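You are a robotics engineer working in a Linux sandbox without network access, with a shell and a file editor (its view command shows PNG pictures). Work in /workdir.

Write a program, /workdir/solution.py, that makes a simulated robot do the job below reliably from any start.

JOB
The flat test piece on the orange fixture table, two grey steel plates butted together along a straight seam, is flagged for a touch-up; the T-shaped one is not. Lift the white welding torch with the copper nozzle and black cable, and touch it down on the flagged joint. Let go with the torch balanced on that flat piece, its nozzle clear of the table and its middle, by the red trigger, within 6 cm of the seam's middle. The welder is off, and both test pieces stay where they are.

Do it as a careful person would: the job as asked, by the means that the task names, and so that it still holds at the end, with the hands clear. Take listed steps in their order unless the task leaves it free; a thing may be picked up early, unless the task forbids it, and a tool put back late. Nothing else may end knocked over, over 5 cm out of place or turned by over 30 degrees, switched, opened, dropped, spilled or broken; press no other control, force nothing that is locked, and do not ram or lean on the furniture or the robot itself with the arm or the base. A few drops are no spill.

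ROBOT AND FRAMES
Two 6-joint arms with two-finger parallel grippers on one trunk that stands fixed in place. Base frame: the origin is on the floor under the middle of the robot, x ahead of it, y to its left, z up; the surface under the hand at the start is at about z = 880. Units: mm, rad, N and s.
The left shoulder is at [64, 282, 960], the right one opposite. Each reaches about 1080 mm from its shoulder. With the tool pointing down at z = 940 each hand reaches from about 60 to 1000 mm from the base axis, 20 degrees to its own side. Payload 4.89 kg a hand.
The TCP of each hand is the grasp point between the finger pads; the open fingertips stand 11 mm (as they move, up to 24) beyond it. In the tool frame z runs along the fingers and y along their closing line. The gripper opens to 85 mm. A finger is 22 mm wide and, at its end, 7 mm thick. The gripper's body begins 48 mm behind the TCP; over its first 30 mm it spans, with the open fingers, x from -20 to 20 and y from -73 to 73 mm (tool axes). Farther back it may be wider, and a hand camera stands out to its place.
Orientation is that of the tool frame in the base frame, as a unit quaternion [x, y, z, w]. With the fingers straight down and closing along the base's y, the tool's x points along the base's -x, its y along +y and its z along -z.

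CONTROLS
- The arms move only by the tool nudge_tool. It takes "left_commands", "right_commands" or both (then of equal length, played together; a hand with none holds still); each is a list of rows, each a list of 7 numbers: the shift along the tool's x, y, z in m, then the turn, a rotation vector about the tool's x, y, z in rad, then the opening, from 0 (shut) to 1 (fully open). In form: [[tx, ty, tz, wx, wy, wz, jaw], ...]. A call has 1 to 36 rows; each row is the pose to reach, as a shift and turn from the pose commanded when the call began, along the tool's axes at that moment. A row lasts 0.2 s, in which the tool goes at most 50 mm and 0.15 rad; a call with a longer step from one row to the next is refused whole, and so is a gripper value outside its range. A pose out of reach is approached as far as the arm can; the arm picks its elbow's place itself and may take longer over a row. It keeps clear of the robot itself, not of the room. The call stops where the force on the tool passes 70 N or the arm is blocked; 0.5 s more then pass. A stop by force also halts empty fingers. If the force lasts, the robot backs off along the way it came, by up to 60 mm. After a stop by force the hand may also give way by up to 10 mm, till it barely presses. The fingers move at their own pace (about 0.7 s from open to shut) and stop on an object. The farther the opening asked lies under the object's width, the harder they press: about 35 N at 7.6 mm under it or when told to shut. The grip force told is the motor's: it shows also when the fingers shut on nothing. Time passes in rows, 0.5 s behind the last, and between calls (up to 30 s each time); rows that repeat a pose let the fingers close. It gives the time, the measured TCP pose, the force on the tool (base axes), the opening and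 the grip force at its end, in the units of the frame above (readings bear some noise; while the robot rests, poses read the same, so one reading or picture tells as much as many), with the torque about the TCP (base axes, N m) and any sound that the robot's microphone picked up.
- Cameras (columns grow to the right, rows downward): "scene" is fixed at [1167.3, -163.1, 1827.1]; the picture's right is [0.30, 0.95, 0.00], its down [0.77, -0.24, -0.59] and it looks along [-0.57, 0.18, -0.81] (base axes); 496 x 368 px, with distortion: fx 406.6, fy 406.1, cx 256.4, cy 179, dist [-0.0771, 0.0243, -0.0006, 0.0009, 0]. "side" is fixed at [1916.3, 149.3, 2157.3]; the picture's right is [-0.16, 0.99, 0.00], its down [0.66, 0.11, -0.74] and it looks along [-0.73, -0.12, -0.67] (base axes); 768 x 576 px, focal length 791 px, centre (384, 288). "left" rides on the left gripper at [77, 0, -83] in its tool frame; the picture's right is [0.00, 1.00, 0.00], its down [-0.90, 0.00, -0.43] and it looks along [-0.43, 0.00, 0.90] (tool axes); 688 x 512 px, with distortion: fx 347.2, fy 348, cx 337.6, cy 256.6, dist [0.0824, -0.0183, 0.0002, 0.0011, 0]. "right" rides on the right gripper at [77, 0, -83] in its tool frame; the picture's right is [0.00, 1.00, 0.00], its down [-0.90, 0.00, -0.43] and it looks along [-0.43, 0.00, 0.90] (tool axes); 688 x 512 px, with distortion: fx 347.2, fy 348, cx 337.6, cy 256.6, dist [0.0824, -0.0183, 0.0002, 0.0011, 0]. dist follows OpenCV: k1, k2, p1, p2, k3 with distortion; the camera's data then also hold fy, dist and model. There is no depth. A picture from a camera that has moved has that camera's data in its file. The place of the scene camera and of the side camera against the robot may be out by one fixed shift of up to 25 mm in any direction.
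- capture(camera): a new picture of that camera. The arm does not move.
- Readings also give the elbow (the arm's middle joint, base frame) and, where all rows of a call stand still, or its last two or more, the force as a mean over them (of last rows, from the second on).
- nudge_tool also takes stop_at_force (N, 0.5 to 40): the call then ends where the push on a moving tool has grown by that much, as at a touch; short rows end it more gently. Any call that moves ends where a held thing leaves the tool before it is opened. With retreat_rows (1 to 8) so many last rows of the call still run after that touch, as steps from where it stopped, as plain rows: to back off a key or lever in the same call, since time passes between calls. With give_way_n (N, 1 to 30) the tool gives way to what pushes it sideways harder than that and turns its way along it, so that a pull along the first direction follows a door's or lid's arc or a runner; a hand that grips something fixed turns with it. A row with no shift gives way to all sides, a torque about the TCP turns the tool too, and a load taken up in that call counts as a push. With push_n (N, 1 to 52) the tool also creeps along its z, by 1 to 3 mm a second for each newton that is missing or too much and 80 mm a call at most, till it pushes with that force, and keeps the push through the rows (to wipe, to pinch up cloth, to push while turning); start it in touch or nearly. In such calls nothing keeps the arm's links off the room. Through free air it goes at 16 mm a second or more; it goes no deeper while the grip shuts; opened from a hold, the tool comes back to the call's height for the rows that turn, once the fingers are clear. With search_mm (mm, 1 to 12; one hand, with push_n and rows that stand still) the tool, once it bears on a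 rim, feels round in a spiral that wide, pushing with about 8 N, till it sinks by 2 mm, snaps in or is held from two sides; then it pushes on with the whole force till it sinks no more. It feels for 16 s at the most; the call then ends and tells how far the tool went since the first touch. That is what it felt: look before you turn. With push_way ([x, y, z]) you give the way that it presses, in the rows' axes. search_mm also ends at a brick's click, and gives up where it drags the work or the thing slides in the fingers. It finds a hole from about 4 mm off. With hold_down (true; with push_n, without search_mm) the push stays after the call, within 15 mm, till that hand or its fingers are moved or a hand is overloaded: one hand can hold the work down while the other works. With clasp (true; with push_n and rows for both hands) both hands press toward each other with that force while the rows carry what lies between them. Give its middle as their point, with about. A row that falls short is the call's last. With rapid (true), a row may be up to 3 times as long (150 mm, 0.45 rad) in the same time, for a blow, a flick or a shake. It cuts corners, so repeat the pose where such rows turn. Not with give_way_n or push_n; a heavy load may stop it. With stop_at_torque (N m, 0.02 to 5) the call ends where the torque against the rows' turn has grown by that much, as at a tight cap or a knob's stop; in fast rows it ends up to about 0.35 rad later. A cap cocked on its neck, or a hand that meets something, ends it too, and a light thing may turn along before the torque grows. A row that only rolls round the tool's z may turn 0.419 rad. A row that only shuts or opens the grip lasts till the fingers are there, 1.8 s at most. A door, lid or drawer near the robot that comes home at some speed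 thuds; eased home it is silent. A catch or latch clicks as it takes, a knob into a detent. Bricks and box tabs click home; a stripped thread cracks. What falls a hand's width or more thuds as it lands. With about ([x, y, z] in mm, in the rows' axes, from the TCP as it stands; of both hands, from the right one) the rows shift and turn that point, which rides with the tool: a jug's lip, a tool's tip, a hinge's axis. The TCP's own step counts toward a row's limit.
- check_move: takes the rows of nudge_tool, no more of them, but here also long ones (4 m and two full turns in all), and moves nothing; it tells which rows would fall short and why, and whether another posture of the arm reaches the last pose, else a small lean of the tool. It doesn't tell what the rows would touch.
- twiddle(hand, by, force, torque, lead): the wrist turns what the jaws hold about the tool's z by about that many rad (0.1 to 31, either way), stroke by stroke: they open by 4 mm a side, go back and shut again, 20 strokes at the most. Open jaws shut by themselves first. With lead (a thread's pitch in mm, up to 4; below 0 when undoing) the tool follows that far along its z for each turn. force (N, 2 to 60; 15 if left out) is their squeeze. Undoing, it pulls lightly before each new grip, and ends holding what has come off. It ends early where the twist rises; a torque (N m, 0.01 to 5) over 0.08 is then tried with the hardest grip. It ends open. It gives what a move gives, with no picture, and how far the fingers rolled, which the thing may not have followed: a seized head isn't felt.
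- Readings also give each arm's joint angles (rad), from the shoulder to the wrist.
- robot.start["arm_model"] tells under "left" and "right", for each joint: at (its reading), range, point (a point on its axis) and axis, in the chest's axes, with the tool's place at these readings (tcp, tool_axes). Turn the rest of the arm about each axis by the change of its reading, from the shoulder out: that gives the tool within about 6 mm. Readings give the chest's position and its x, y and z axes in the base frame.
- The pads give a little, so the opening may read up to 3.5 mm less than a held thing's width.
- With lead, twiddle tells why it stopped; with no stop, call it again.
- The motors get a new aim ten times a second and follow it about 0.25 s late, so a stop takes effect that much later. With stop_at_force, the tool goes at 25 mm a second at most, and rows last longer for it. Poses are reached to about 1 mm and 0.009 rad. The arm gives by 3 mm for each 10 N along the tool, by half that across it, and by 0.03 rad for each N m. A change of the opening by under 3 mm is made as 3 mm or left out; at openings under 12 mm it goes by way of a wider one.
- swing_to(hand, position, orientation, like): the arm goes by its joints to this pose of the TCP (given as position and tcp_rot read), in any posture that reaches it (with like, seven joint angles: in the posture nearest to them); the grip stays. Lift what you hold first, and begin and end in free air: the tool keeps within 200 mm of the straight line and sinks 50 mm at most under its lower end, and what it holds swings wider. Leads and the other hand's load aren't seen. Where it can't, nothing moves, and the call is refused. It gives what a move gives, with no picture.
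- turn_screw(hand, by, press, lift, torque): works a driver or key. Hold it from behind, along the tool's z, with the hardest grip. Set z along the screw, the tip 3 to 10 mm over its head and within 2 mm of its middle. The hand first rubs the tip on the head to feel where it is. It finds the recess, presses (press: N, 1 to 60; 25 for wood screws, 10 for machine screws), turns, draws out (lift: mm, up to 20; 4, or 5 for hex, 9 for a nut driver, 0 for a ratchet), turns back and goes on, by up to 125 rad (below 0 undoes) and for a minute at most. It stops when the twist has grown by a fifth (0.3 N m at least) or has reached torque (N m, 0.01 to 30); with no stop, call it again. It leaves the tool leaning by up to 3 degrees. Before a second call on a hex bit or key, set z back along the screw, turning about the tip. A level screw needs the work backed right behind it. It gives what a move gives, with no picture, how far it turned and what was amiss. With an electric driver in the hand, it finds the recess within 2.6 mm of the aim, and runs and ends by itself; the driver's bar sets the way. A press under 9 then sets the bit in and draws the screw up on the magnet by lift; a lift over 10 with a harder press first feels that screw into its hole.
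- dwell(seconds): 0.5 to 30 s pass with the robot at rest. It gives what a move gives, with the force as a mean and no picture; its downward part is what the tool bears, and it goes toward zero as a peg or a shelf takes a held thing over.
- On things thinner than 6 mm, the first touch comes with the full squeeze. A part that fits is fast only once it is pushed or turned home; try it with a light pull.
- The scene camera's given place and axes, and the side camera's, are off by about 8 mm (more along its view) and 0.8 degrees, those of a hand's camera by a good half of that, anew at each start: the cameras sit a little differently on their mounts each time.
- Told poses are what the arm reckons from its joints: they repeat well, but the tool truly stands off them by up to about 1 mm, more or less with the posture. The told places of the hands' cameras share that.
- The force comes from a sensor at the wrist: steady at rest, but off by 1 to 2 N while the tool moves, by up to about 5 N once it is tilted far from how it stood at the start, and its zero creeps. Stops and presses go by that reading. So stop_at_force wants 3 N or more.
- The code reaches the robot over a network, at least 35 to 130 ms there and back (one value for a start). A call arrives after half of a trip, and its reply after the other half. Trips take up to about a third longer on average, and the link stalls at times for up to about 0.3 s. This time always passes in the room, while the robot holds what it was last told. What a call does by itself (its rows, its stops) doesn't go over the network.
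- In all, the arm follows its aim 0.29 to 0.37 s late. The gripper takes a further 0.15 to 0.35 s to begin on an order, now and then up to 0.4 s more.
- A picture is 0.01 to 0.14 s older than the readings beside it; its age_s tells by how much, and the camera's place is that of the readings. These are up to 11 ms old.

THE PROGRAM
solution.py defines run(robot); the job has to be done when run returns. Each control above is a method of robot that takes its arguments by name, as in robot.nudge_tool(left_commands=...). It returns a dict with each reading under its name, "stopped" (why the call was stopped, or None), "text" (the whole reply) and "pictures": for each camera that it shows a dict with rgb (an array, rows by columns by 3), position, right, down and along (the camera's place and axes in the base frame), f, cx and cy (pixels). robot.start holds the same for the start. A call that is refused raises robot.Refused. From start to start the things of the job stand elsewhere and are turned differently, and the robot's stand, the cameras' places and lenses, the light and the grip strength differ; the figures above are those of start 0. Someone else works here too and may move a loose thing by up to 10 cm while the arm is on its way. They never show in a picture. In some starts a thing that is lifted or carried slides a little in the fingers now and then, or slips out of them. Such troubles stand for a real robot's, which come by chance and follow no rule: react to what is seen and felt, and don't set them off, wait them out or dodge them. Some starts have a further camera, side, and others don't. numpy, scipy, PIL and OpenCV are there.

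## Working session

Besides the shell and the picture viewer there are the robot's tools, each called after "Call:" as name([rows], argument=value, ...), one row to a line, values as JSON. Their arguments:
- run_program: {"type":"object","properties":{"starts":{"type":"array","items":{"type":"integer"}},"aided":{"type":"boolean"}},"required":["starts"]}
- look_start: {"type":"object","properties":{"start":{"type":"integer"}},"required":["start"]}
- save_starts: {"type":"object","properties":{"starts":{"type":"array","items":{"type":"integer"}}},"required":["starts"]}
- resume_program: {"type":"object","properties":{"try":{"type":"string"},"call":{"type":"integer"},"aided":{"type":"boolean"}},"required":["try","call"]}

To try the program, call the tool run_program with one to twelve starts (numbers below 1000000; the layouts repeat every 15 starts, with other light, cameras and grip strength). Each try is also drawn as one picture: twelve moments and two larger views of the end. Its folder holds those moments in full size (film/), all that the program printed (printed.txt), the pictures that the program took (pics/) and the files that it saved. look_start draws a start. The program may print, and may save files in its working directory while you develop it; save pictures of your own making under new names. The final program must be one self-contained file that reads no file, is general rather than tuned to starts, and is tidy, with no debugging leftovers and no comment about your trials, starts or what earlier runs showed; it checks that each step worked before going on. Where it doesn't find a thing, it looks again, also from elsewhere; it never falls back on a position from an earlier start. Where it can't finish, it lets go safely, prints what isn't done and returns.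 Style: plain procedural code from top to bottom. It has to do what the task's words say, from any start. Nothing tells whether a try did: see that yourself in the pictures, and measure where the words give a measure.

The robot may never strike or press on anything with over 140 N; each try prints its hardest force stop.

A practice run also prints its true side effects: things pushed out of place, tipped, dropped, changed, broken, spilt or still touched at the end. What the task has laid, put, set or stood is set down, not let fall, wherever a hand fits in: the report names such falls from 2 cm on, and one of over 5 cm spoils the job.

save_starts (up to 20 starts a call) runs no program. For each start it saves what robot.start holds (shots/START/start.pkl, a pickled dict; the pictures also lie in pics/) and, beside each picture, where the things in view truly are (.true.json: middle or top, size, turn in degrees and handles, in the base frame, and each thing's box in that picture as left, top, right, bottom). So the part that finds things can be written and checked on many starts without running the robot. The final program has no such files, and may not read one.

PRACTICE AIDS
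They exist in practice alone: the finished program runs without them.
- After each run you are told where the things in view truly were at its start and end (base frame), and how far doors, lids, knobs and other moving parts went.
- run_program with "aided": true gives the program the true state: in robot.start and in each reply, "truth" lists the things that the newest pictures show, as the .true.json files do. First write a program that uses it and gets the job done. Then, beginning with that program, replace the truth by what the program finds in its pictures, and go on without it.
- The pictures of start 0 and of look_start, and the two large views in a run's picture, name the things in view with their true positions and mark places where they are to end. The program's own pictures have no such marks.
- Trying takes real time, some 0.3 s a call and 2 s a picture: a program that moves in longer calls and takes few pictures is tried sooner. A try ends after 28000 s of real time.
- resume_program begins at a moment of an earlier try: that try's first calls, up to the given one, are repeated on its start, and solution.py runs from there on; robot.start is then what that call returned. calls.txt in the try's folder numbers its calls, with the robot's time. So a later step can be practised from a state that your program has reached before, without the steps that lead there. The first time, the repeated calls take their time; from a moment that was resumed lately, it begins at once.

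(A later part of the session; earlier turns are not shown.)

```bash
cd /workdir && ls && cat final.py
```

```text
arms.py
conv.py
dev.py
dev2.py
dl.py
final.py
fit.py
fit2.py
fit2.txt
fit3.py
fit3.txt
head.py
head_old.py
kin.py
lib.py
log.txt
m_job.py
m_job_v1.py
m_job_v2.py
m_more.py
m_move.py
m_see.py
m_top.py
m_torch.py
map1.py
mk.sh
mos.py
par.json
par3.json
pics
rep14.py
rod.py
rod_old.py
rod_v1.py
rp.py
rp2.py
rs.py
runs
s2.py
s3.py
s3.txt
s4.py
s4.txt
shots
slips.py
sm.sh
solution.py
srch.py
srch1.txt
start0
tab.py
tb.py
tp.py
tr.py
trest.py
tt.py
virt.py
x2.py
x_job.py
x_slow.py
"""Lays the welding torch on the flat test piece: the right hand carries it, the left leads its stiff cable."""
import cv2
import numpy as np
from scipy.ndimage import maximum_filter, median_filter
from scipy.spatial.transform import Rotation

# Lengths are in mm and angles in degrees, in the base frame.
UP = np.array([0.0, 0.0, 1.0])
FLAT = np.array([1.0, 1.0, 0.0])
CAMERA = np.array([77.0, 0.0, -83.0])   # a hand camera's place in the tool frame
TABLE = 880.0
PIECE = (100.0, 80.0)                   # a test piece along and across its seam
PIECE_TOP = TABLE + 8
BEAM_WIDTH, BEAM_TOP = 120.0, TABLE + 70
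HANDLE_RADIUS = 16.5
GRIP_PITCH, CABLE_PITCH = 20.0, 26.0    # lean of the hands along the handle and along the cable
LEAD = 230.0                            # the left hand's place on the cable, behind its bend
ATTEMPTS = 8

# The torch in its own frame: origin in the middle of the handle, x toward the cable, y toward the
# trigger's side. Each part is a rod: its two ends, its radius and the colour that sets it off.
LIGHT, DARK, RED, COPPER = (0, 0, 1), (-1, 0, 0), (1.5, -1.5, 0), (0.8, -1.6, 0.8)
PARTS = [((-78, 0), (-15, 0), 18.5, LIGHT), ((-5, 0), (50, 0), 17.5, LIGHT), ((62, 0), (80, 0), 13, DARK),
         ((-103, 0), (-87, 0), 15, DARK), ((-170, 0), (-128, 0), 9, LIGHT), ((-204, 18), (-200, 15), 13, DARK),
         ((-244, 53), (-214, 28), 11, COPPER), ((-64, 27), (-27, 27), 4.5, RED)]
# Where along the handle one colour gives way to the next: place, colour, side on which it lies.
BORDERS = [(-83, LIGHT, 1), (58, LIGHT, -1), (-107, DARK, 1)]
TIP, MIDDLE, SEAT = (-259, 65, 0), (-85, 30, 0), (-75, 0, -HANDLE_RADIUS)
UNDERSIDES = [(-250, 57, -10), (-202, 16, -13), (80, 0, -13)]   # of the nozzle, its ring and the tail

now = {}        # the robot's latest readings
unloaded = {}   # what each wrist read before its fingers shut


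# ---------------------------------------------------------------- frames and motion

def ahead(yaw):
    return np.array([np.cos(np.radians(yaw)), np.sin(np.radians(yaw)), 0.0])


def aside(yaw):
    return ahead(yaw - 90)


def tool(yaw, pitch=0.0, roll=0.0):
    """Fingers down, closing across yaw; pitch swings their tips along yaw, roll to its right."""
    return Rotation.from_euler('ZXY', [yaw, -roll, 180 - pitch], degrees=True).as_matrix()


def pose(hand):
    return np.array(now[hand + '_position']), Rotation.from_quat(now[hand + '_tcp_rot']).as_matrix()


def hand_yaw(hand):
    closing = pose(hand)[1][:, 1]
    return np.degrees(np.arctan2(-closing[0], closing[1]))


def load(hand):
    return np.array(now[hand + '_contact_force']) - unloaded[hand]


def holds(hand):
    return now[hand + '_gripper_width'] > 10 and now[hand + '_finger_force'] > 5


def travel(robot, step=20.0, stop_at_force=None, **ways):
    """Each hand is given (waypoints, opening) and goes through its waypoints in step with the other."""
    legs = {hand: [pose(hand)] + list(points) for hand, (points, _) in ways.items()}
    track = {hand: [] for hand in ways}
    first_hand = next(iter(ways))
    for i in range(len(legs[first_hand]) - 1):
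        shift = {hand: leg[i + 1][0] - leg[i][0] for hand, leg in legs.items()}
        turn = {hand: Rotation.from_matrix(leg[i][1].T @ leg[i + 1][1]) for hand, leg in legs.items()}
        count = 1 + int(max(max(np.linalg.norm(shift[h]), 330 * turn[h].magnitude()) for h in ways) / step)
        for hand, leg in legs.items():
            track[hand] += [(leg[i][0] + u * shift[hand], leg[i][1] @ (turn[hand] ** u).as_matrix())
                            for u in np.arange(1, count + 1) / count]
    options = {'stop_at_force': stop_at_force} if stop_at_force else {}
    for first in range(0, len(track[first_hand]), 33):
        for hand, (_, opening) in ways.items():
            origin, axes = pose(hand)
            rows = [[*(axes.T @ (p - origin) / 1000), *Rotation.from_matrix(axes.T @ r).as_rotvec(), opening]
                    for p, r in track[hand][first:first + 33]]
            options[hand + '_commands'] = np.array(rows + rows[-1:] * 2).tolist()
        now.update(robot.nudge_tool(**options))
        if now['stopped']:
            raise RuntimeError('a move was ' + now['stopped'])
    for hand, (points, opening) in ways.items():
        if np.linalg.norm(pose(hand)[0] - points[-1][0]) > 25:
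            raise RuntimeError(f'the {hand} hand fell short of its aim')
        if opening == 0 and not holds(hand):
            raise RuntimeError(f'the {hand} hand has lost its hold')


def shift_hand(robot, hand, shift, opening):
    position, axes = pose(hand)
    travel(robot, **{hand: ([(position + shift, axes)], opening)})


def set_jaws(robot, hand, opening):
    """Opens or shuts the fingers where they are and tells the width they come to."""
    now.update(robot.nudge_tool(**{hand + '_commands': [[0, 0, 0, 0, 0, 0, opening]] * 6}))
    return now[hand + '_gripper_width']


def grip(robot, hand, position, axes, widths):
    """Comes in along the fingers and shuts them; lets go again unless they stop between the two widths."""
    travel(robot, step=40, **{hand: ([(position - 60 * axes[:, 2], axes)], 0.72)})
    travel(robot, stop_at_force=20, **{hand: ([(position, axes)], 0.72)})
    unloaded[hand] = np.array(now[hand + '_contact_force'])
    if widths[0] < set_jaws(robot, hand, 0) < widths[1]:
        return True
    release(robot, hand)
    return False


def release(robot, hand):
    """Opens the hand gently and draws it up off what it held."""
    set_jaws(robot, hand, 0.52)
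    set_jaws(robot, hand, 0.7)
    shift_hand(robot, hand, max(60, TABLE + 170 - pose(hand)[0][2]) * UP, 0.7)


def snap(robot, hand):
    now.update(robot.capture(camera=hand))
    return now['pictures'][hand]


def look(robot, hand, eye, axes):
    """Brings the empty hand's camera to eye and takes a picture."""
    travel(robot, step=40, **{hand: ([(eye - axes @ CAMERA, axes)], 1)})
    return snap(robot, hand)


# ---------------------------------------------------------------- reading pictures

def sample(picture, points):
    """Logarithm of the colour at which the picture shows each point; NaN out of view or behind a finger."""
    if 'log' not in picture:
        picture['log'] = np.log(cv2.GaussianBlur(picture['rgb'].astype('f4'), (0, 0), 0.7) + 12)
        v, u = np.indices(picture['rgb'].shape[:2])
        picture['log'][(v > picture['cy'] + 45) & (abs(u - picture['cx']) > 95)] = np.nan
    ray = points - picture['position']
    depth = np.maximum(ray @ picture['along'], 1e-3)
    x, y = (np.clip(ray @ picture[axis] / depth, -1.4, 1.4) for axis in ('right', 'down'))
    k1, k2, p1, p2, k3 = picture.get('dist', np.zeros(5))
    r2 = x * x + y * y
    gain = 1 + r2 * (k1 + r2 * (k2 + r2 * k3))
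    u = (x * gain + 2 * p1 * x * y + p2 * (r2 + 2 * x * x)) * picture['f'] + picture['cx']
    v = (y * gain + p1 * (r2 + 2 * y * y) + 2 * p2 * x * y) * picture.get('fy', picture['f']) + picture['cy']
    u, v = (c.astype('f4').reshape(-1, c.shape[-1]) for c in (u, v))
    colours = cv2.remap(picture['log'], u, v, cv2.INTER_LINEAR, borderValue=(np.nan,) * 3)
    return colours.reshape(points.shape)


def plane(xs, ys, z):
    return np.stack(np.broadcast_arrays(xs[:, None], ys[None, :], float(z)), axis=-1)


def greyness(picture, points):
    """1 on bare steel, 0 on the orange table, a half where the picture doesn't tell."""
    colours = sample(picture, points)
    return np.nan_to_num(np.clip((colours[..., 2] - colours[..., 0] + 0.9) / 0.5, 0, 1), nan=0.5)


def beam_edge_in(picture):
    """The x at which the nearer beam begins, from a picture taken beyond it; None where it doesn't show."""
    xs, ys = picture['position'][0] + np.arange(-320, -40, 2.0), picture['position'][1] + np.arange(30, 180, 3.0)
    steel = np.quantile(greyness(picture, plane(xs, ys, BEAM_TOP)), 0.3, axis=1)
    rise = np.array([steel[i:i + 15].mean() - steel[i - 20:i].mean() for i in range(20, len(xs) - 15)])
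    return xs[20 + rise.argmax()] - 4 if rise.max() > 0.6 else None


def plates_in(picture):
    """The test pieces in the picture, the flattest first: middle and flatness (above 0 for a butt joint)."""
    xs, ys = picture['position'][0] + np.arange(-220, 330, 2.0), picture['position'][1] + np.arange(-400, 400, 2.0)
    grey = greyness(picture, plane(xs, ys, PIECE_TOP))
    patch = plane(np.arange(-80, 81, 2.0), np.arange(-80, 81, 2.0), 0)
    yaws, fits = np.arange(0, 180, 3), []
    for yaw in yaws:
        outside = np.maximum(abs(patch @ ahead(yaw)) - PIECE[0] / 2, abs(patch @ aside(yaw)) - PIECE[1] / 2)
        plate, rim = (outside < 0) & (outside > -12), (outside >= 0) & (outside < 12)
        fits.append(cv2.filter2D(grey, -1, plate / plate.sum() - rim / rim.sum()))
    fit = np.max(fits, axis=0)
    found = []
    for i, j in np.argwhere((fit == maximum_filter(fit, 41)) & (fit > 0.45)):
        middle, yaw = np.array([xs[i], ys[j], PIECE_TOP]), yaws[np.argmax([f[i, j] for f in fits])]
        across = plane(np.arange(-35, 36.0), np.arange(-32, 33.0), 0) @ np.array([ahead(yaw), aside(yaw), UP])
        profile = np.median(np.nan_to_num(sample(picture, middle + across)[..., 1]), axis=0)
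        # A butt joint is an even face with one thin dark line; an upright plate shades a broad band.
        face = median_filter(profile, 11)
        found.append((middle, (face - profile)[26:39].max() - np.ptp(face)))
    return sorted(found, key=lambda plate: -plate[1])


def plate_near(picture, place, distance):
    return next((plate for plate in plates_in(picture) if np.linalg.norm(plate[0] - place) < distance), None)


def torch_axes(poses):
    """A torch pose is x, y, z, yaw, pitch (nozzle down) and roll (trigger up)."""
    return Rotation.from_euler('ZYX', poses[..., 3:] * [1, -1, 1], degrees=True).as_matrix()


def on_torch(torch, points):
    return torch[:3] + np.array(points) @ torch_axes(torch).T


def torch_match(pictures, poses, gap, spacing):
    """How well the torch's outline at each pose is borne out, by colours gap mm to either side of it."""
    centres, directions, radii, colours = [], [], [], []
    for start, end, radius, colour in PARTS:
        start, end = np.array([*start, 0.0]), np.array([*end, 0.0])
        length = np.linalg.norm(end - start)
        count = 1 + int(length / spacing)
        centres += [start + (end - start) * (i + 0.5) / count for i in range(count)]
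        directions += [(end - start) / length] * count
        radii += [radius] * count
        colours += [colour] * count
    places, border_colours, sides = map(np.array, zip(*BORDERS))
    centres += [(place, 0, 0) for place in places]
    directions += [(1, 0, 0)] * len(places)
    axes = torch_axes(poses).transpose(0, 2, 1)
    centres, directions = poses[:, None, :3] + np.array(centres) @ axes, np.array(directions) @ axes
    radii, n = np.array(radii)[:, None], len(radii)
    weights = np.tile([1.0] * n + [n / 12] * len(places), 2)
    total = 0
    for picture in pictures:
        normal = np.cross(directions, centres - picture['position'])
        normal /= np.linalg.norm(normal, axis=-1, keepdims=True)
        front = np.cross(directions, normal)
        steps = []
        for side in (-1, 1):
            inner = sample(picture, centres[:, :n] + side * normal[:, :n] * np.maximum(radii - gap, 0))
            outer = sample(picture, centres[:, :n] + side * normal[:, :n] * (radii + gap))
            steps.append(((inner - outer) * colours).sum(-1))
            face = centres[:, n:] + 13 * front[:, n:] + 5 * side * normal[:, n:]
            reach = directions[:, n:] * sides[:, None] * gap
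            steps.append(((sample(picture, face + reach) - sample(picture, face - reach)) * border_colours).sum(-1))
        total = total + np.nan_to_num(np.tanh(1.5 * np.concatenate(steps, axis=1))) @ weights / weights.sum()
    return total / len(pictures)


def fit_torch(pictures, guess, spread):
    """Narrows a cloud of poses around the guess down to the best match; gives that pose and its match."""
    rng = np.random.default_rng(0)
    mean, cover = np.array(guess, float), np.diag(np.square(spread))
    for gap in np.geomspace(7, 1.5, 16):
        poses = rng.multivariate_normal(mean, cover, 400)
        best = poses[np.argsort(torch_match(pictures, poses, gap, 7))[-40:]]
        cover = 0.35 * cover + 0.65 * (best - mean).T @ (best - mean) / len(best)
        mean = best.mean(axis=0)
    return mean, torch_match(pictures, mean[None], 3, 7)[0]


def torch_in(pictures):
    """The torch's pose from a search around the light spots of the pictures, and its match."""
    spots = []
    for z in TABLE + np.array([20, 55, 90]):
        grid = plane(np.arange(300, 1150, 3.0), np.arange(-500, 550, 3.0), z)
        blue = [np.nan_to_num(sample(picture, grid)[..., 2], nan=4) for picture in pictures]
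        light = np.mean([cv2.blur(b, (9, 9)) - cv2.blur(b, (31, 31)) for b in blue], axis=0)[::3, ::3]
        spots += list(grid[::3, ::3][light >= np.sort(light, axis=None)[-250]])
    poses = np.array([[*spot, yaw, 0, 0] for spot in spots for yaw in range(-40, 160, 5)])
    match = np.concatenate([torch_match(pictures, part, 8, 25) for part in np.array_split(poses, 10)])
    fits = []
    for _ in range(4):
        guess = poses[match.argmax()]
        fits.append(fit_torch(pictures, guess, [8, 8, 14, 3, 4, 8]))
        match[np.linalg.norm(poses[:, :2] - guess[:2], axis=1) < 40] = -1
    return max(fits, key=lambda fit: fit[1])


def cable_in(pictures, xs, ys, zs):
    """Follows a dark round cable along x through the given box: its points, and how clearly they show."""
    clear = np.zeros((len(xs), len(ys), len(zs)))
    for picture in pictures:
        for k, z in enumerate(zs):
            colours = sample(picture, plane(xs, ys, z))
            tint = 1 - np.exp(-np.ptp(colours, axis=-1))
            shade = colours.max(axis=-1) + 1.5 * tint
            flank = np.minimum(np.roll(shade, 7, axis=1), np.roll(shade, -7, axis=1))
            core = np.mean([np.roll(shade, i, axis=1) for i in range(-3, 4)], axis=0)
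            clear[..., k] += np.nan_to_num(np.tanh(flank - core) - 0.5 * np.clip(tint - 0.15, 0, 0.3))
    best = [clear[0]]
    for layer in clear[1:]:
        best.append(layer + np.maximum(maximum_filter(best[-1], (5, 1)), maximum_filter(best[-1], (5, 3)) - 0.15))
    js, ks = np.indices(clear[0].shape)
    j, k = np.unravel_index(best[-1].argmax(), js.shape)
    points, seen = [], []
    for i in reversed(range(len(xs))):
        near = np.where((abs(js - j) <= 2) & (abs(ks - k) <= 1), best[i] - 0.15 * (ks != k), -np.inf)
        j, k = np.unravel_index(near.argmax(), js.shape)
        points.append((xs[i], ys[j], zs[k]))
        seen.append(clear[i, j, k])
    return np.array(points), np.mean(seen)


# ---------------------------------------------------------------- finding things

def find_beam(robot):
    for eye in ((830, -430, 1220), (830, -250, 1220), (740, -330, 1230)):
        edge = beam_edge_in(look(robot, 'right', eye, tool(85)))
        if edge is not None:
            return edge
    raise RuntimeError('the beam was not found')


def find_piece(robot):
    """Middle of the flat piece's seam. Close looks from opposite sides cancel the camera's own offset."""
    for eye in ((430, 110, 1280), (540, 260, 1280), (400, -20, 1300), (420, 420, 1300)):
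        for place, _ in plates_in(look(robot, 'left', eye, tool(0, -10))):
            close = [plate_near(look(robot, 'left', place + [-40, 0, 290] - 70 * ahead(yaw), tool(yaw)), place, 40)
                     for yaw in (85, -85)]
            if all(close) and close[0][1] + close[1][1] > 0:
                return (close[0][0] + close[1][0]) / 2
    raise RuntimeError('the flat test piece was not found')


def piece_again(robot, piece):
    """Looks past the held torch to see whether the piece was moved meanwhile; gives its place."""
    for dx, dy in ((-40, 260), (40, 330)):
        eye = (piece[0] + dx, max(piece[1] + dy / 2, pose('right')[0][1] + dy), 1280)
        plate = plate_near(look(robot, 'left', eye, tool(0, -5)), piece, 130)
        if plate and np.linalg.norm(plate[0] - piece) < 20:
            break
        if plate and plate[1] > -0.05:
            return plate[0]
    return piece


def find_torch(robot, last_held):
    """The torch's pose, from pairs of views along the table; first those near where it was last held, if it was."""
    stations = [(765, -400), (620, -250), (480, -250), (520, -20), (700, -100), (560, 150)]
    if last_held is not None:
        stations.sort(key=lambda station: np.linalg.norm(last_held[:2] - [0, 200] - station))
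    for x, y in stations:
        torch, match = torch_in([look(robot, 'right', (x + dx, y - dx / 2, 1225), tool(85)) for dx in (65, -65)])
        if match > 0.33:
            return torch
    raise RuntimeError('the torch was not found')


# ---------------------------------------------------------------- taking up torch and cable

def carrying(position, yaw, pitch=0.0):
    """The right hand's pose with the handle at position; far out, the wrist leans back to stay in reach."""
    stretch = np.hypot(position[0] - 60, position[1] + 420) + 0.25 * (position[2] - TABLE)
    return position, tool(yaw, GRIP_PITCH + pitch, np.clip((stretch - 925) / 4, 0, 12))


def to_bend(yaw):
    """From the handle to the set bend in the cable, which a resting torch has on top of a beam."""
    return 340 * ahead(yaw) + 58 * aside(yaw)


def pick_up(robot, torch, piece, edge):
    """Takes the torch by its handle, behind the trigger, after a last look from close by, and lifts it."""
    yaw = torch[3]
    eye = torch[:3] - 150 * ahead(yaw) - 30 * aside(yaw) + 200 * UP
    picture = look(robot, 'right', eye, carrying(eye + 60 * aside(yaw), yaw, -15)[1])
    if torch[2] < TABLE + 45 and abs(torch[4]) < 7:
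        on_piece = np.linalg.norm((on_torch(torch, SEAT) - piece)[:2]) < 75
        torch = np.array([*torch[:2], (PIECE_TOP if on_piece else TABLE) + HANDLE_RADIUS, yaw, 0, 0])
    torch, match = fit_torch([picture], torch, [12, 12, 0, 4, 0, 4])
    if match < 0.4:
        raise RuntimeError('the torch is no longer where it was seen')
    # Gripped with a sideways lean, the torch turns its bent neck upward when the hand comes upright.
    yaw, lean = torch[3], (GRIP_PITCH + torch[4], 10)
    place = torch[:3] + 2 * ahead(yaw) + 8 * UP
    if not grip(robot, 'right', place, tool(yaw, *lean), (30, 44)):
        raise RuntimeError('the fingers missed the handle')
    # The nozzle droops as the handle rises: bring it away from the beam, so that it can't hook under it.
    tip = on_torch(torch, TIP)
    if torch[0] > edge + BEAM_WIDTH and tip[2] < BEAM_TOP - 10:
        away = np.clip(edge + BEAM_WIDTH + 38 - tip[0], 0, 45)
        yaw, place = yaw + away / 7, place + [away / 3, 0, 0]
    above = np.array([place[0] - 10, place[1], max(TABLE + 135, place[2] + 50)])
    travel(robot, right=([(place + rise * UP, tool(yaw, *lean)) for rise in (10, 45)] + [carrying(above, yaw)], 0))


def draw_back(robot, edge):
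    """Turns the torch into line with its cable, then pulls the cable in over the beams to the left hand's reach."""
    start_yaw = hand_yaw('right')
    bend = pose('right')[0] + to_bend(start_yaw)
    end = np.array([min(edge - 252, 410), np.clip(bend[1] - 210, 40, 60), TABLE + 110])
    turned = np.array([bend[0] + 25, end[1] + to_bend(29)[1], 0])
    way = []
    for u in np.arange(1, 6) / 5:
        yaw = start_yaw + (33 - start_yaw) * u
        way.append(carrying((bend + (turned - bend) * u - to_bend(yaw)) * FLAT + (TABLE + 165) * UP, yaw))
    way += [carrying((way[-1][0] + end) / 2 + 15 * UP, 30), carrying(end, 29)]
    travel(robot, right=(way, 0))


def take_cable(robot):
    """The left hand grips the cable LEAD mm behind its bend."""
    x, y, _ = pose('right')[0] + to_bend(hand_yaw('right')) + [LEAD, 0, 0]
    pictures = []
    for sideways in ((110, 0), (220,), (330, -60)):
        pictures += [look(robot, 'left', (x - 215, y + dy, TABLE + 300), tool(0, CABLE_PITCH)) for dy in sideways]
        points, clear = cable_in(pictures, np.arange(x - 120, x + 41, 4.0), np.arange(y - 130, y + 330, 2.0),
                                 TABLE + np.arange(70, 210, 3.0))
        near = points[abs(points[:, 0] - x) <= 30]
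        slope, place = np.polyfit(near[:, 0] - x, near, 1)
        axes = tool(np.degrees(np.arctan(slope[1])), CABLE_PITCH)
        if clear > 0.75 and grip(robot, 'left', place + 2 * UP, axes, (12, 26)):
            return
    raise RuntimeError('the cable was not caught')


# ---------------------------------------------------------------- laying the torch down

def resting_place(piece, edge):
    """The handle's place and yaw that put the torch's weight over the piece and the cable's bend on the beam."""
    side = min(13, edge - 69 - piece[0])
    yaw = np.degrees(np.arccos(np.clip((edge - 13 - piece[0] - side) / 355, 0, 0.7))) + 7
    return piece + 75 * ahead(yaw) + side * aside(yaw), yaw


def grip_offset(robot):
    """How far toward the cable of the handle's middle the right hand has it by now."""
    position, yaw = pose('right')[0], hand_yaw('right')
    torch, match = fit_torch([snap(robot, 'right')], [*(position - 12 * UP), yaw, 4, 5], [9, 9, 4, 2, 4, 5])
    return (position - torch[:3]) @ ahead(yaw) if match > 0.25 else 0.0


def swing_over(robot, handle, yaw):
    """Both hands swing torch and cable across, a little past their places. Then the left feeds the cable back
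    and low over the beam, where it lies slack instead of arching up and tipping the torch on to its nozzle."""
    leftward = np.clip((handle[1] - 130) / 210, 0, 1)
    over = np.array([handle[0] - 10 - 30 * leftward, min(handle[1] + 120 - 30 * leftward, 420), TABLE + 170])
    cable_yaw = 32 - 24 * leftward
    start, start_yaw, lead_yaw = pose('right')[0], hand_yaw('right'), hand_yaw('left')
    lead_from, lead_to = pose('left')[0] - start - to_bend(start_yaw), 0.97 * LEAD * ahead(cable_yaw) + 35 * UP
    right, left = [], []
    for u in np.arange(1, 7) / 6:
        share = np.array([u, u, min(1, 2.5 * u)])
        place, turn = start + (over - start) * share, start_yaw + (yaw - 9 - start_yaw) * u
        right.append((place, tool(turn, GRIP_PITCH)))
        left.append((place + to_bend(turn) + lead_from + (lead_to - lead_from) * share,
                     tool(lead_yaw + (cable_yaw + 13 - lead_yaw) * u, CABLE_PITCH + 5 * u)))
    travel(robot, right=(right, 0), left=(left, 0))
    place, axes = handle + grip_offset(robot) * ahead(yaw) + 48 * UP, tool(yaw, GRIP_PITCH)
    lead = (handle + to_bend(yaw) + 1.04 * LEAD * ahead(3)) * FLAT + (BEAM_TOP + 27) * UP
    lead_axes = tool(3, CABLE_PITCH - 9, 17 * leftward - 12)
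    travel(robot, right=([(place + 20 * UP, axes)], 0), left=([(lead + 25 * UP, lead_axes)], 0))
    travel(robot, step=8, right=([(place, axes)], 0), left=([(lead, lead_axes)], 0))


def bear_down(robot):
    """Lowers the right hand till what lies under the torch carries it, and a little more."""
    for _ in range(40):
        missing = 6 - load('right')[2]
        if missing < 2.5:
            return
        shift_hand(robot, 'right', -min(0.4 * missing, 6) * UP, 0)
    raise RuntimeError('the torch met nothing to rest on')


def let_cable_go(robot):
    """Follows the cable's sideways pull till it is slack, so that it doesn't spring, lets go and moves aside."""
    if holds('left'):
        along = ahead(hand_yaw('left'))
        for _ in range(4):
            pull = load('left') @ along * along
            sideways = load('left') - pull
            if np.linalg.norm(sideways) < 2:
                break
            shift_hand(robot, 'left', np.clip(5 * sideways, -20, 20) + 0.5 * pull, 0)
        release(robot, 'left')
    position, axes = pose('left')
    clear = position + max(0, TABLE + 200 - position[2]) * UP
    travel(robot, step=40, left=([(clear, axes), (np.array([600, 620, 1200]), tool(0))], 1))


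def check_rest(robot, piece):
    """Looks at the torch just let go: where the piece is now, and what is wrong with the way it lies, or None."""
    handle, yaw = pose('right')[0] * FLAT, hand_yaw('right')
    eye = handle - 100 * ahead(yaw) + (TABLE + 245) * UP
    pictures = [look(robot, 'right', eye - back * aside(yaw), tool(yaw - 90)) for back in (30, 130)]
    torch, match = fit_torch(pictures, [*handle[:2], PIECE_TOP + HANDLE_RADIUS, yaw, 0, 0], [12, 12, 5, 5, 2, 6])
    plate = plate_near(pictures[0], piece, 120) or plate_near(pictures[1], piece, 120)
    if match < 0.3 or plate is None:
        return piece, 'the torch is not seen on the flat piece'
    middle, seat = on_torch(torch, [MIDDLE, SEAT])
    if np.linalg.norm((middle - plate[0])[:2]) > 52 or np.linalg.norm((seat - plate[0])[:2]) > 38:
        return plate[0], 'the torch lies too far from the seam'
    if on_torch(torch, UNDERSIDES)[:, 2].min() - seat[2] + PIECE_TOP - TABLE < 4:
        return piece, 'the torch touches the table'
    return piece, None


def withdraw_right(robot):
    """Takes the empty right hand straight up, clear of the work."""
    shift_hand(robot, 'right', max(0, TABLE + 230 - pose('right')[0][2]) * UP, 0.7)


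def give_up(robot, piece, edge):
    """Leaves both hands empty and clear; a torch still held is set down on the piece first."""
    let_cable_go(robot)
    if holds('right'):
        handle, yaw = resting_place(piece, edge)
        position, axes = pose('right')
        travel(robot, right=([(position * FLAT + (TABLE + 165) * UP, axes)]
                             + [carrying(handle + rise * UP, yaw) for rise in (157, 60)], 0))
        bear_down(robot)
        release(robot, 'right')
    withdraw_right(robot)


def run(robot):
    now.update(robot.start)
    edge = piece = last_held = None
    for _ in range(ATTEMPTS):
        try:
            if edge is None:
                edge = find_beam(robot)
            if piece is None:
                piece = find_piece(robot)
            let_cable_go(robot)
            if not holds('right'):
                withdraw_right(robot)
                pick_up(robot, find_torch(robot, last_held), piece, edge)
            draw_back(robot, edge)
            piece = piece_again(robot, piece)
            take_cable(robot)
            swing_over(robot, *resting_place(piece, edge))
            bear_down(robot)
            let_cable_go(robot)
            release(robot, 'right')
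            piece, fault = check_rest(robot, piece)
        except (RuntimeError, robot.Refused) as trouble:
            fault = str(trouble)
        if fault is None:
            withdraw_right(robot)
            return
        last_held = pose('right')[0]
    print('Not done: the torch is not resting on the flat piece as asked, since', fault)
    try:
        give_up(robot, piece, edge)
    except (RuntimeError, robot.Refused) as trouble:
        print('Not done: the hands are not clear, since', trouble)
```

```bash
cd /workdir && cat mk.sh sm.sh dev2.py slips.py
```

```text
cat final.py dev2.py > solution.py; [ -n "$1" ] && echo "$1" >> solution.py; python3 -c "import ast;ast.parse(open('solution.py').read())"
#!/bin/sh
# brief summary of runs
for d in $(ls -d runs/$1* | sort -t t -k3 -n); do s=${d##*start}; echo "== $s L$((s%15))"; grep -E "^(${2:-found|over|Lup|free|fault|  })" $d/log.txt | cut -c1-190; done


# ---- development wrapper
import pickle as _pk
LOG=open('log.txt','w'); REC=[]; TR={}
def log(*a): print(*a,file=LOG,flush=True)
def _f(v,n=0): return ','.join(f'{x:.{n}f}' for x in np.atleast_1d(v))
def note(*a): log(*[_f(x,2 if np.abs(x).max()<2 else 0) if isinstance(x,(np.ndarray,list,float,np.floating)) else x for x in a])
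def true_torch(T):
    if not all('welding torch'+k in T for k in ('',' nozzle',' trigger')): return None
    t=T['welding torch']; H=np.array(t['handles'][0],float); N=np.array(T['welding torch nozzle']['centre'],float); g=T['welding torch trigger']
    A=np.array([[-228,40,0],[-85.5,29.6,0],[0,-300,0.]]); Bv=np.array([N-H,np.array(t['centre'])-H,300*np.array(g['axis'])*np.sign(np.array(g['axis'])@aside(t['yaw']+130))])
    Q=Rotation.align_vectors(Bv,A,weights=[1,.01,1])[0].as_matrix(); a=Q[:,0]; l=-Q[:,1]
    return dict(H=H,Q=Q,N=N,mid=np.array(t['centre'],float),ypr=np.degrees([np.arctan2(a[1],a[0]),np.arcsin(a[2]),-np.arcsin(l[2])]),clr=(H-252*a-57*l)[2]-890)
class Spy:
    def __init__(s,r): s.r=r; s.start=r.start; s.Refused=r.Refused; s.n=0; s.see(r.start)
    def see(s,r):
        T={t['name']:t for t in r.get('truth',[])}; TR.update(T); return T
    def __getattr__(s,k):
        def f(**a):
            r=getattr(s.r,k)(**a); s.n+=1
            e=dict(n=s.n,call=k,args=a,r={q:v for q,v in r.items() if q not in ('pictures','truth')})
            if k=='capture': e['T']=s.see(r); e['torch']=true_torch(e['T'])
            REC.append(e); _pk.dump(REC,open('rec.pkl','wb'))
            return r
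        return f
def mark(robot,tag,cam='scene'):
    s=f'{tag:6s} c{robot.n} t{now["time_s"]:.0f}'
    for h in ('right','left'):
        if now[h+'_gripper_width']<55: s+=f' {h[0].upper()} {_f(pose(h)[0])} w{now[h+"_gripper_width"]:.0f} F {_f(now[h+"_contact_force"],1)}'
    if 'truth' in robot.start and cam:
        robot.capture(camera=cam); REC[-1]['tag']=tag+'_'; t=REC[-1]['torch']
        if t:
            s+=f" T {_f(t['H'])} ypr {_f(t['ypr'],1)} clr {t['clr']:.0f} nz {t['N'][2]:.0f}"
            if now['right_gripper_width']<50: d=t['Q'].T@(pose('right')[0]-t['H']); s+=f" s{d[0]:.0f} sag{d[2]:.0f} g{now['right_finger_force']:.0f}"
            if t['H'][2]<915 and t['H'][0]<680: s+=f" d {np.linalg.norm(t['mid']-TR['butt joint test piece']['centre']-[0,0,7]):.0f}"
    log(s)
def wrap(name,before=None,after=None):
    g=globals()[name]
    def f(*a,**k):
        if before: before(*a)
        try: r=g(*a,**k)
        except Exception as e:
            if not hasattr(e,'told'): e.told=1; note('fault',name,str(e)[:70],pose('right')[0],pose('left')[0])
            raise
        if after: return after(r,*a) or r
        return r
    globals()[name]=f
FITS=[]
wrap('fit_torch',after=lambda r,*a:FITS.append(r))
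wrap('find_beam',after=lambda r,*a:note('edge',r)); wrap('find_piece',after=lambda r,*a:note('found',r)); wrap('piece_again',after=lambda r,*a:note('again',r))
wrap('torch_in',after=lambda r,*a:note('torch',*r)); wrap('find_torch'); wrap('pick_up',after=lambda r,*a:note('close',*FITS[-1]))
wrap('cable_in',after=lambda r,*a:note('cable',r[0][10],r[1]))
wrap('draw_back',after=lambda r,b,*a:mark(b,'stage')); wrap('take_cable',after=lambda r,b:mark(b,'grip',None)); wrap('grip_offset',before=lambda b:mark(b,'over'),after=lambda r,b:note('hand',*FITS[-1],r))
wrap('swing_over'); wrap('bear_down',after=lambda r,b:mark(b,'press')); wrap('let_cable_go'); wrap('withdraw_right'); wrap('release')
FORCE=[0]
def _rest(r,*a):
    t,m=FITS[-1]; note('rest',t,m,'clr',on_torch(t,UNDERSIDES)[:,2]-on_torch(t,SEAT)[2]+8,r[1])
    if FORCE[0]>0: FORCE[0]-=1; return r[0],'forced'
wrap('check_rest',before=lambda b,*a:mark(b,'free'),after=_rest)
_run=run
def run(robot): _run(Spy(robot))
import pickle,numpy as np,glob,sys
for d in sorted(sum([glob.glob(f'runs/{p}*') for p in sys.argv[1:]],[])):
    try: R=pickle.load(open(d+'/rec.pkl','rb'))
    except Exception: continue
    N=[e for e in R if 'right_position' in e.get('r',{})]
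    for i,e in enumerate(N):
        if e['r'].get('stopped') and 'left the tool' in e['r']['stopped']:
            print(d[5:],e['r']['stopped'][11:33])
            for f in N[i-1:i+1]:
                r=f['r']; print('  ',f['n'],len(f['args'].get('right_commands',[])),np.round(r['right_position']),r['right_gripper_width'],r['right_finger_force'],r['right_contact_force'],r['right_moment'],r['time_s'])
```

```bash
cd /workdir && cp final.py solution.py && cp final.py final_v1.py
```

```text
(no output)
```

Call:
run_program(starts=[101,102,103])

```text
start 101: the program ran to its end; ended at 113 s after 53 calls; force stops 0; side effects: none; picture: runs/037_start101/film.png
truly, at the start (base frame, mm): welding torch middle [869.0, -264.0, 896.0], turned -50.0 degrees; butt joint test piece middle [472.0, 115.0, 884.0], turned 58.0 degrees; toggle clamp arm middle [630.0, -485.0, 1013.0], turned to -0.1 degrees (shut -3.0, open 78.0); clamp piston rod middle [540.0, -485.0, 968.0], slid to -0.1 (shut -4.0, open 50.0); steel beam workpiece middle [722.0, 165.0, 925.0], turned -90.0 degrees; T-joint test piece middle [495.0, 340.0, 902.0], turned -90.0 degrees; welding torch nozzle middle [834.0, -403.0, 896.0], turned -50.0 degrees; clamp valve lever middle [309.0, -356.0, 848.0], turned to 50.0 degrees (shut -50.0, open 50.0); side pusher pad middle [807.0, -565.0, 930.0], slid to 1.0 (shut -22.0, open 3.0); side pusher valve lever middle [309.0, -201.0, 848.0], turned to 50.0 degrees (shut -50.0, open 50.0); clamp piston rod middle [890.0, -485.0, 968.0], slid to -0.1 (shut -4.0, open 50.0); side pusher pad middle [807.0, -85.0, 930.0], slid to 1.0 (shut -22.0, open 3.0); welding torch trigger middle [880.0, -225.0, 896.0], slid to -0.0 (shut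 0.0, open 4.0); side pusher pad middle [807.0, 375.0, 930.0], slid to 1.0 (shut -22.0, open 3.0); end pusher valve lever middle [309.0, -549.0, 848.0], turned to -50.0 degrees (shut -50.0, open 50.0)
truly, at the end (base frame, mm): welding torch middle [449.0, 111.0, 904.0], turned -66.0 degrees; butt joint test piece middle [472.0, 115.0, 884.0], turned 58.0 degrees; welding torch trigger middle [470.0, 145.0, 905.0], slid to -0.0 (shut 0.0, open 4.0); toggle clamp arm middle [631.0, 745.0, 1013.0], turned to -0.1 degrees (shut -3.0, open 78.0); welding torch nozzle middle [377.0, -14.0, 903.0], turned -66.0 degrees; clamp piston rod middle [540.0, 745.0, 968.0], slid to -0.1 (shut -4.0, open 50.0); T-joint test piece middle [495.0, 340.0, 902.0], turned -90.0 degrees; steel beam workpiece middle [722.0, 165.0, 925.0], turned -90.0 degrees; clamp piston rod middle [890.0, 745.0, 968.0], slid to -0.1 (shut -4.0, open 50.0); side pusher pad middle [807.0, 820.0, 930.0], slid to 1.0 (shut -22.0, open 3.0); side pusher valve lever middle [309.0, -201.0, 848.0], turned to 50.0 degrees (shut -50.0, open 50.0); side pusher pad middle [807.0, 375.0, 930.0], slid to 1.0 (shut -22.0, open 3.0); toggle clamp arm middle [981.0, 745.0, 1013.0], turned to -0.1 degrees (shut -3.0, open 78.0)
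truly, parts that move: toggle clamp arm turns from -3 (shut) to 78 (open) degrees: -0.1 at the start, -0.1 to -0.1 on the way, -0.1 at the end; clamp piston rod slides from -4 (shut) to 50 (open) mm: -0.1 at the start, -0.1 to -0.1 on the way, -0.1 at the end; clamp valve lever turns from -50 (shut) to 50 (open) degrees: 50 at the start, 50 to 50 on the way, 50 at the end; side pusher pad slides from -22 (shut) to 3 (open) mm: 1 at the start, 0.8 to 1 on the way, 1 at the end; side pusher valve lever turns from -50 (shut) to 50 (open) degrees: 50 at the start, 50 to 50 on the way, 50 at the end; welding torch trigger slides from 0 (shut) to 4 (open) mm: -0 at the start, -0 to -0 on the way, -0 at the end; end pusher valve lever turns from -50 (shut) to 50 (open) degrees: -50 at the start, -50 to -50 on the way, -50 at the end; toggle clamp arm turns from -3 (shut) to 78 (open) degrees: -0.1 at the start, -0.1 to -0.1 on the way, -0.1 at the end

start 102: the program ran to its end; ended at 122 s after 59 calls; force stops 0; side effects: none; picture: runs/037_start102/film.png
truly, at the start (base frame, mm): welding torch middle [919.0, -213.0, 896.0], turned -50.0 degrees; butt joint test piece middle [526.0, 29.0, 884.0], turned -143.0 degrees; clamp piston rod middle [590.0, -435.0, 968.0], slid to -0.1 (shut -4.0, open 50.0); toggle clamp arm middle [681.0, -435.0, 1013.0], turned to -0.1 degrees (shut -3.0, open 78.0); steel beam workpiece middle [771.0, 215.0, 925.0], turned -90.0 degrees; clamp valve lever middle [359.0, -306.0, 848.0], turned to 50.0 degrees (shut -50.0, open 50.0); T-joint test piece middle [545.0, 390.0, 902.0], turned -90.0 degrees; side pusher valve lever middle [359.0, -151.0, 848.0], turned to 50.0 degrees (shut -50.0, open 50.0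); end pusher valve lever middle [359.0, -499.0, 848.0], turned to -50.0 degrees (shut -50.0, open 50.0); side pusher pad middle [857.0, -35.0, 930.0], slid to 1.0 (shut -22.0, open 3.0)
truly, at the end (base frame, mm): welding torch middle [507.0, 39.0, 904.0], turned -65.0 degrees; butt joint test piece middle [526.0, 29.0, 884.0], turned -143.0 degrees; welding torch trigger middle [527.0, 73.0, 905.0], slid to -0.0 (shut 0.0, open 4.0); welding torch nozzle middle [436.0, -87.0, 902.0], turned -65.0 degrees; toggle clamp arm middle [681.0, 795.0, 1013.0], turned to -0.1 degrees (shut -3.0, open 78.0); clamp piston rod middle [590.0, 795.0, 968.0], slid to -0.1 (shut -4.0, open 50.0); side pusher valve lever middle [359.0, -151.0, 848.0], turned to 50.0 degrees (shut -50.0, open 50.0); steel beam workpiece middle [771.0, 215.0, 925.0], turned -90.0 degrees; T-joint test piece middle [545.0, 390.0, 902.0], turned -90.0 degrees; side pusher pad middle [857.0, -35.0, 930.0], slid to 1.0 (shut -22.0, open 3.0); side pusher pad middle [857.0, 425.0, 930.0], slid to 1.0 (shut -22.0, open 3.0); clamp valve lever middle [359.0, -306.0, 848.0], turned to 50.0 degrees (shut -50.0, open 50.0); side pusher pad middle [857.0, 870.0, 930.0], slid to 1.0 (shut -22.0, open 3.0)
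truly, parts that move: clamp piston rod slides from -4 (shut) to 50 (open) mm: -0.1 at the start, -0.1 to -0.1 on the way, -0.1 at the end; toggle clamp arm turns from -3 (shut) to 78 (open) degrees: -0.1 at the start, -0.1 to -0.1 on the way, -0.1 at the end; clamp valve lever turns from -50 (shut) to 50 (open) degrees: 50 at the start, 50 to 50 on the way, 50 at the end; side pusher valve lever turns from -50 (shut) to 50 (open) degrees: 50 at the start, 50 to 50 on the way, 50 at the end; end pusher valve lever turns from -50 (shut) to 50 (open) degrees: -50 at the start, -50 to -50 on the way, -50 at the end; side pusher pad slides from -22 (shut) to 3 (open) mm: 1 at the start, 0.9 to 1 on the way, 1 at the end; toggle clamp arm turns from -3 (shut) to 78 (open) degrees: -0.1 at the start, -0.1 to -0.1 on the way, -0.1 at the end; toggle clamp arm turns from -3 (shut) to 78 (open) degrees: -0.1 at the start, -0.1 to -0.1 on the way, -0.1 at the end

start 103: the program ran to its end; ended at 162 s after 82 calls; force stops 0; side effects: none; picture: runs/037_start103/film.png
truly, at the start (base frame, mm): welding torch middle [869.0, -164.0, 896.0], turned -50.0 degrees; butt joint test piece middle [503.0, 180.0, 884.0], turned -20.0 degrees; toggle clamp arm middle [631.0, -385.0, 1013.0], turned to -0.1 degrees (shut -3.0, open 78.0); clamp piston rod middle [540.0, -385.0, 968.0], slid to -0.1 (shut -4.0, open 50.0); steel beam workpiece middle [722.0, 265.0, 925.0], turned -90.0 degrees; T-joint test piece middle [495.0, 440.0, 902.0], turned -90.0 degrees; welding torch nozzle middle [834.0, -303.0, 896.0], turned -50.0 degrees; side pusher pad middle [807.0, 15.0, 930.0], slid to 1.0 (shut -22.0, open 3.0); clamp valve lever middle [309.0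, -256.0, 848.0], turned to 50.0 degrees (shut -50.0, open 50.0); welding torch trigger middle [880.0, -125.0, 896.0], slid to -0.0 (shut 0.0, open 4.0); side pusher pad middle [807.0, 475.0, 930.0], slid to 1.0 (shut -22.0, open 3.0); side pusher valve lever middle [309.0, -101.0, 848.0], turned to 50.0 degrees (shut -50.0, open 50.0); clamp piston rod middle [890.0, -385.0, 968.0], slid to -0.1 (shut -4.0, open 50.0); side pusher pad middle [807.0, -465.0, 930.0], slid to 1.0 (shut -22.0, open 3.0); end pusher valve lever middle [309.0, -449.0, 848.0], turned to -50.0 degrees (shut -50.0, open 50.0)
truly, at the end (base frame, mm): welding torch middle [473.0, 178.0, 903.0], turned -61.0 degrees; butt joint test piece middle [503.0, 179.0, 884.0], turned -20.0 degrees; welding torch trigger middle [491.0, 213.0, 906.0], slid to -0.0 (shut 0.0, open 4.0); welding torch nozzle middle [411.0, 48.0, 895.0], turned -60.0 degrees; toggle clamp arm middle [631.0, 845.0, 1013.0], turned to -0.1 degrees (shut -3.0, open 78.0); steel beam workpiece middle [722.0, 265.0, 925.0], turned -90.0 degrees; clamp piston rod middle [540.0, 845.0, 968.0], slid to -0.1 (shut -4.0, open 50.0); T-joint test piece middle [495.0, 440.0, 902.0], turned -90.0 degrees; side pusher pad middle [807.0, 475.0, 930.0], slid to 1.0 (shut -22.0, open 3.0); side pusher valve lever middle [309.0, -101.0, 848.0], turned to 50.0 degrees (shut -50.0, open 50.0); side pusher pad middle [807.0, 15.0, 930.0], slid to 1.0 (shut -22.0, open 3.0)
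truly, parts that move: toggle clamp arm turns from -3 (shut) to 78 (open) degrees: -0.1 at the start, -0.1 to -0.1 on the way, -0.1 at the end; clamp piston rod slides from -4 (shut) to 50 (open) mm: -0.1 at the start, -0.1 to -0.1 on the way, -0.1 at the end; side pusher pad slides from -22 (shut) to 3 (open) mm: 1 at the start, 0.9 to 1 on the way, 1 at the end; clamp valve lever turns from -50 (shut) to 50 (open) degrees: 50 at the start, 50 to 50 on the way, 50 at the end; welding torch trigger slides from 0 (shut) to 4 (open) mm: -0 at the start, -0 to -0 on the way, -0 at the end; side pusher valve lever turns from -50 (shut) to 50 (open) degrees: 50 at the start, 50 to 50 on the way, 50 at the end; end pusher valve lever turns from -50 (shut) to 50 (open) degrees: -50 at the start, -50 to -50 on the way, -50 at the end; toggle clamp arm turns from -3 (shut) to 78 (open) degrees: -0.1 at the start, -0.1 to -0.1 on the way, -0.1 at the end
```

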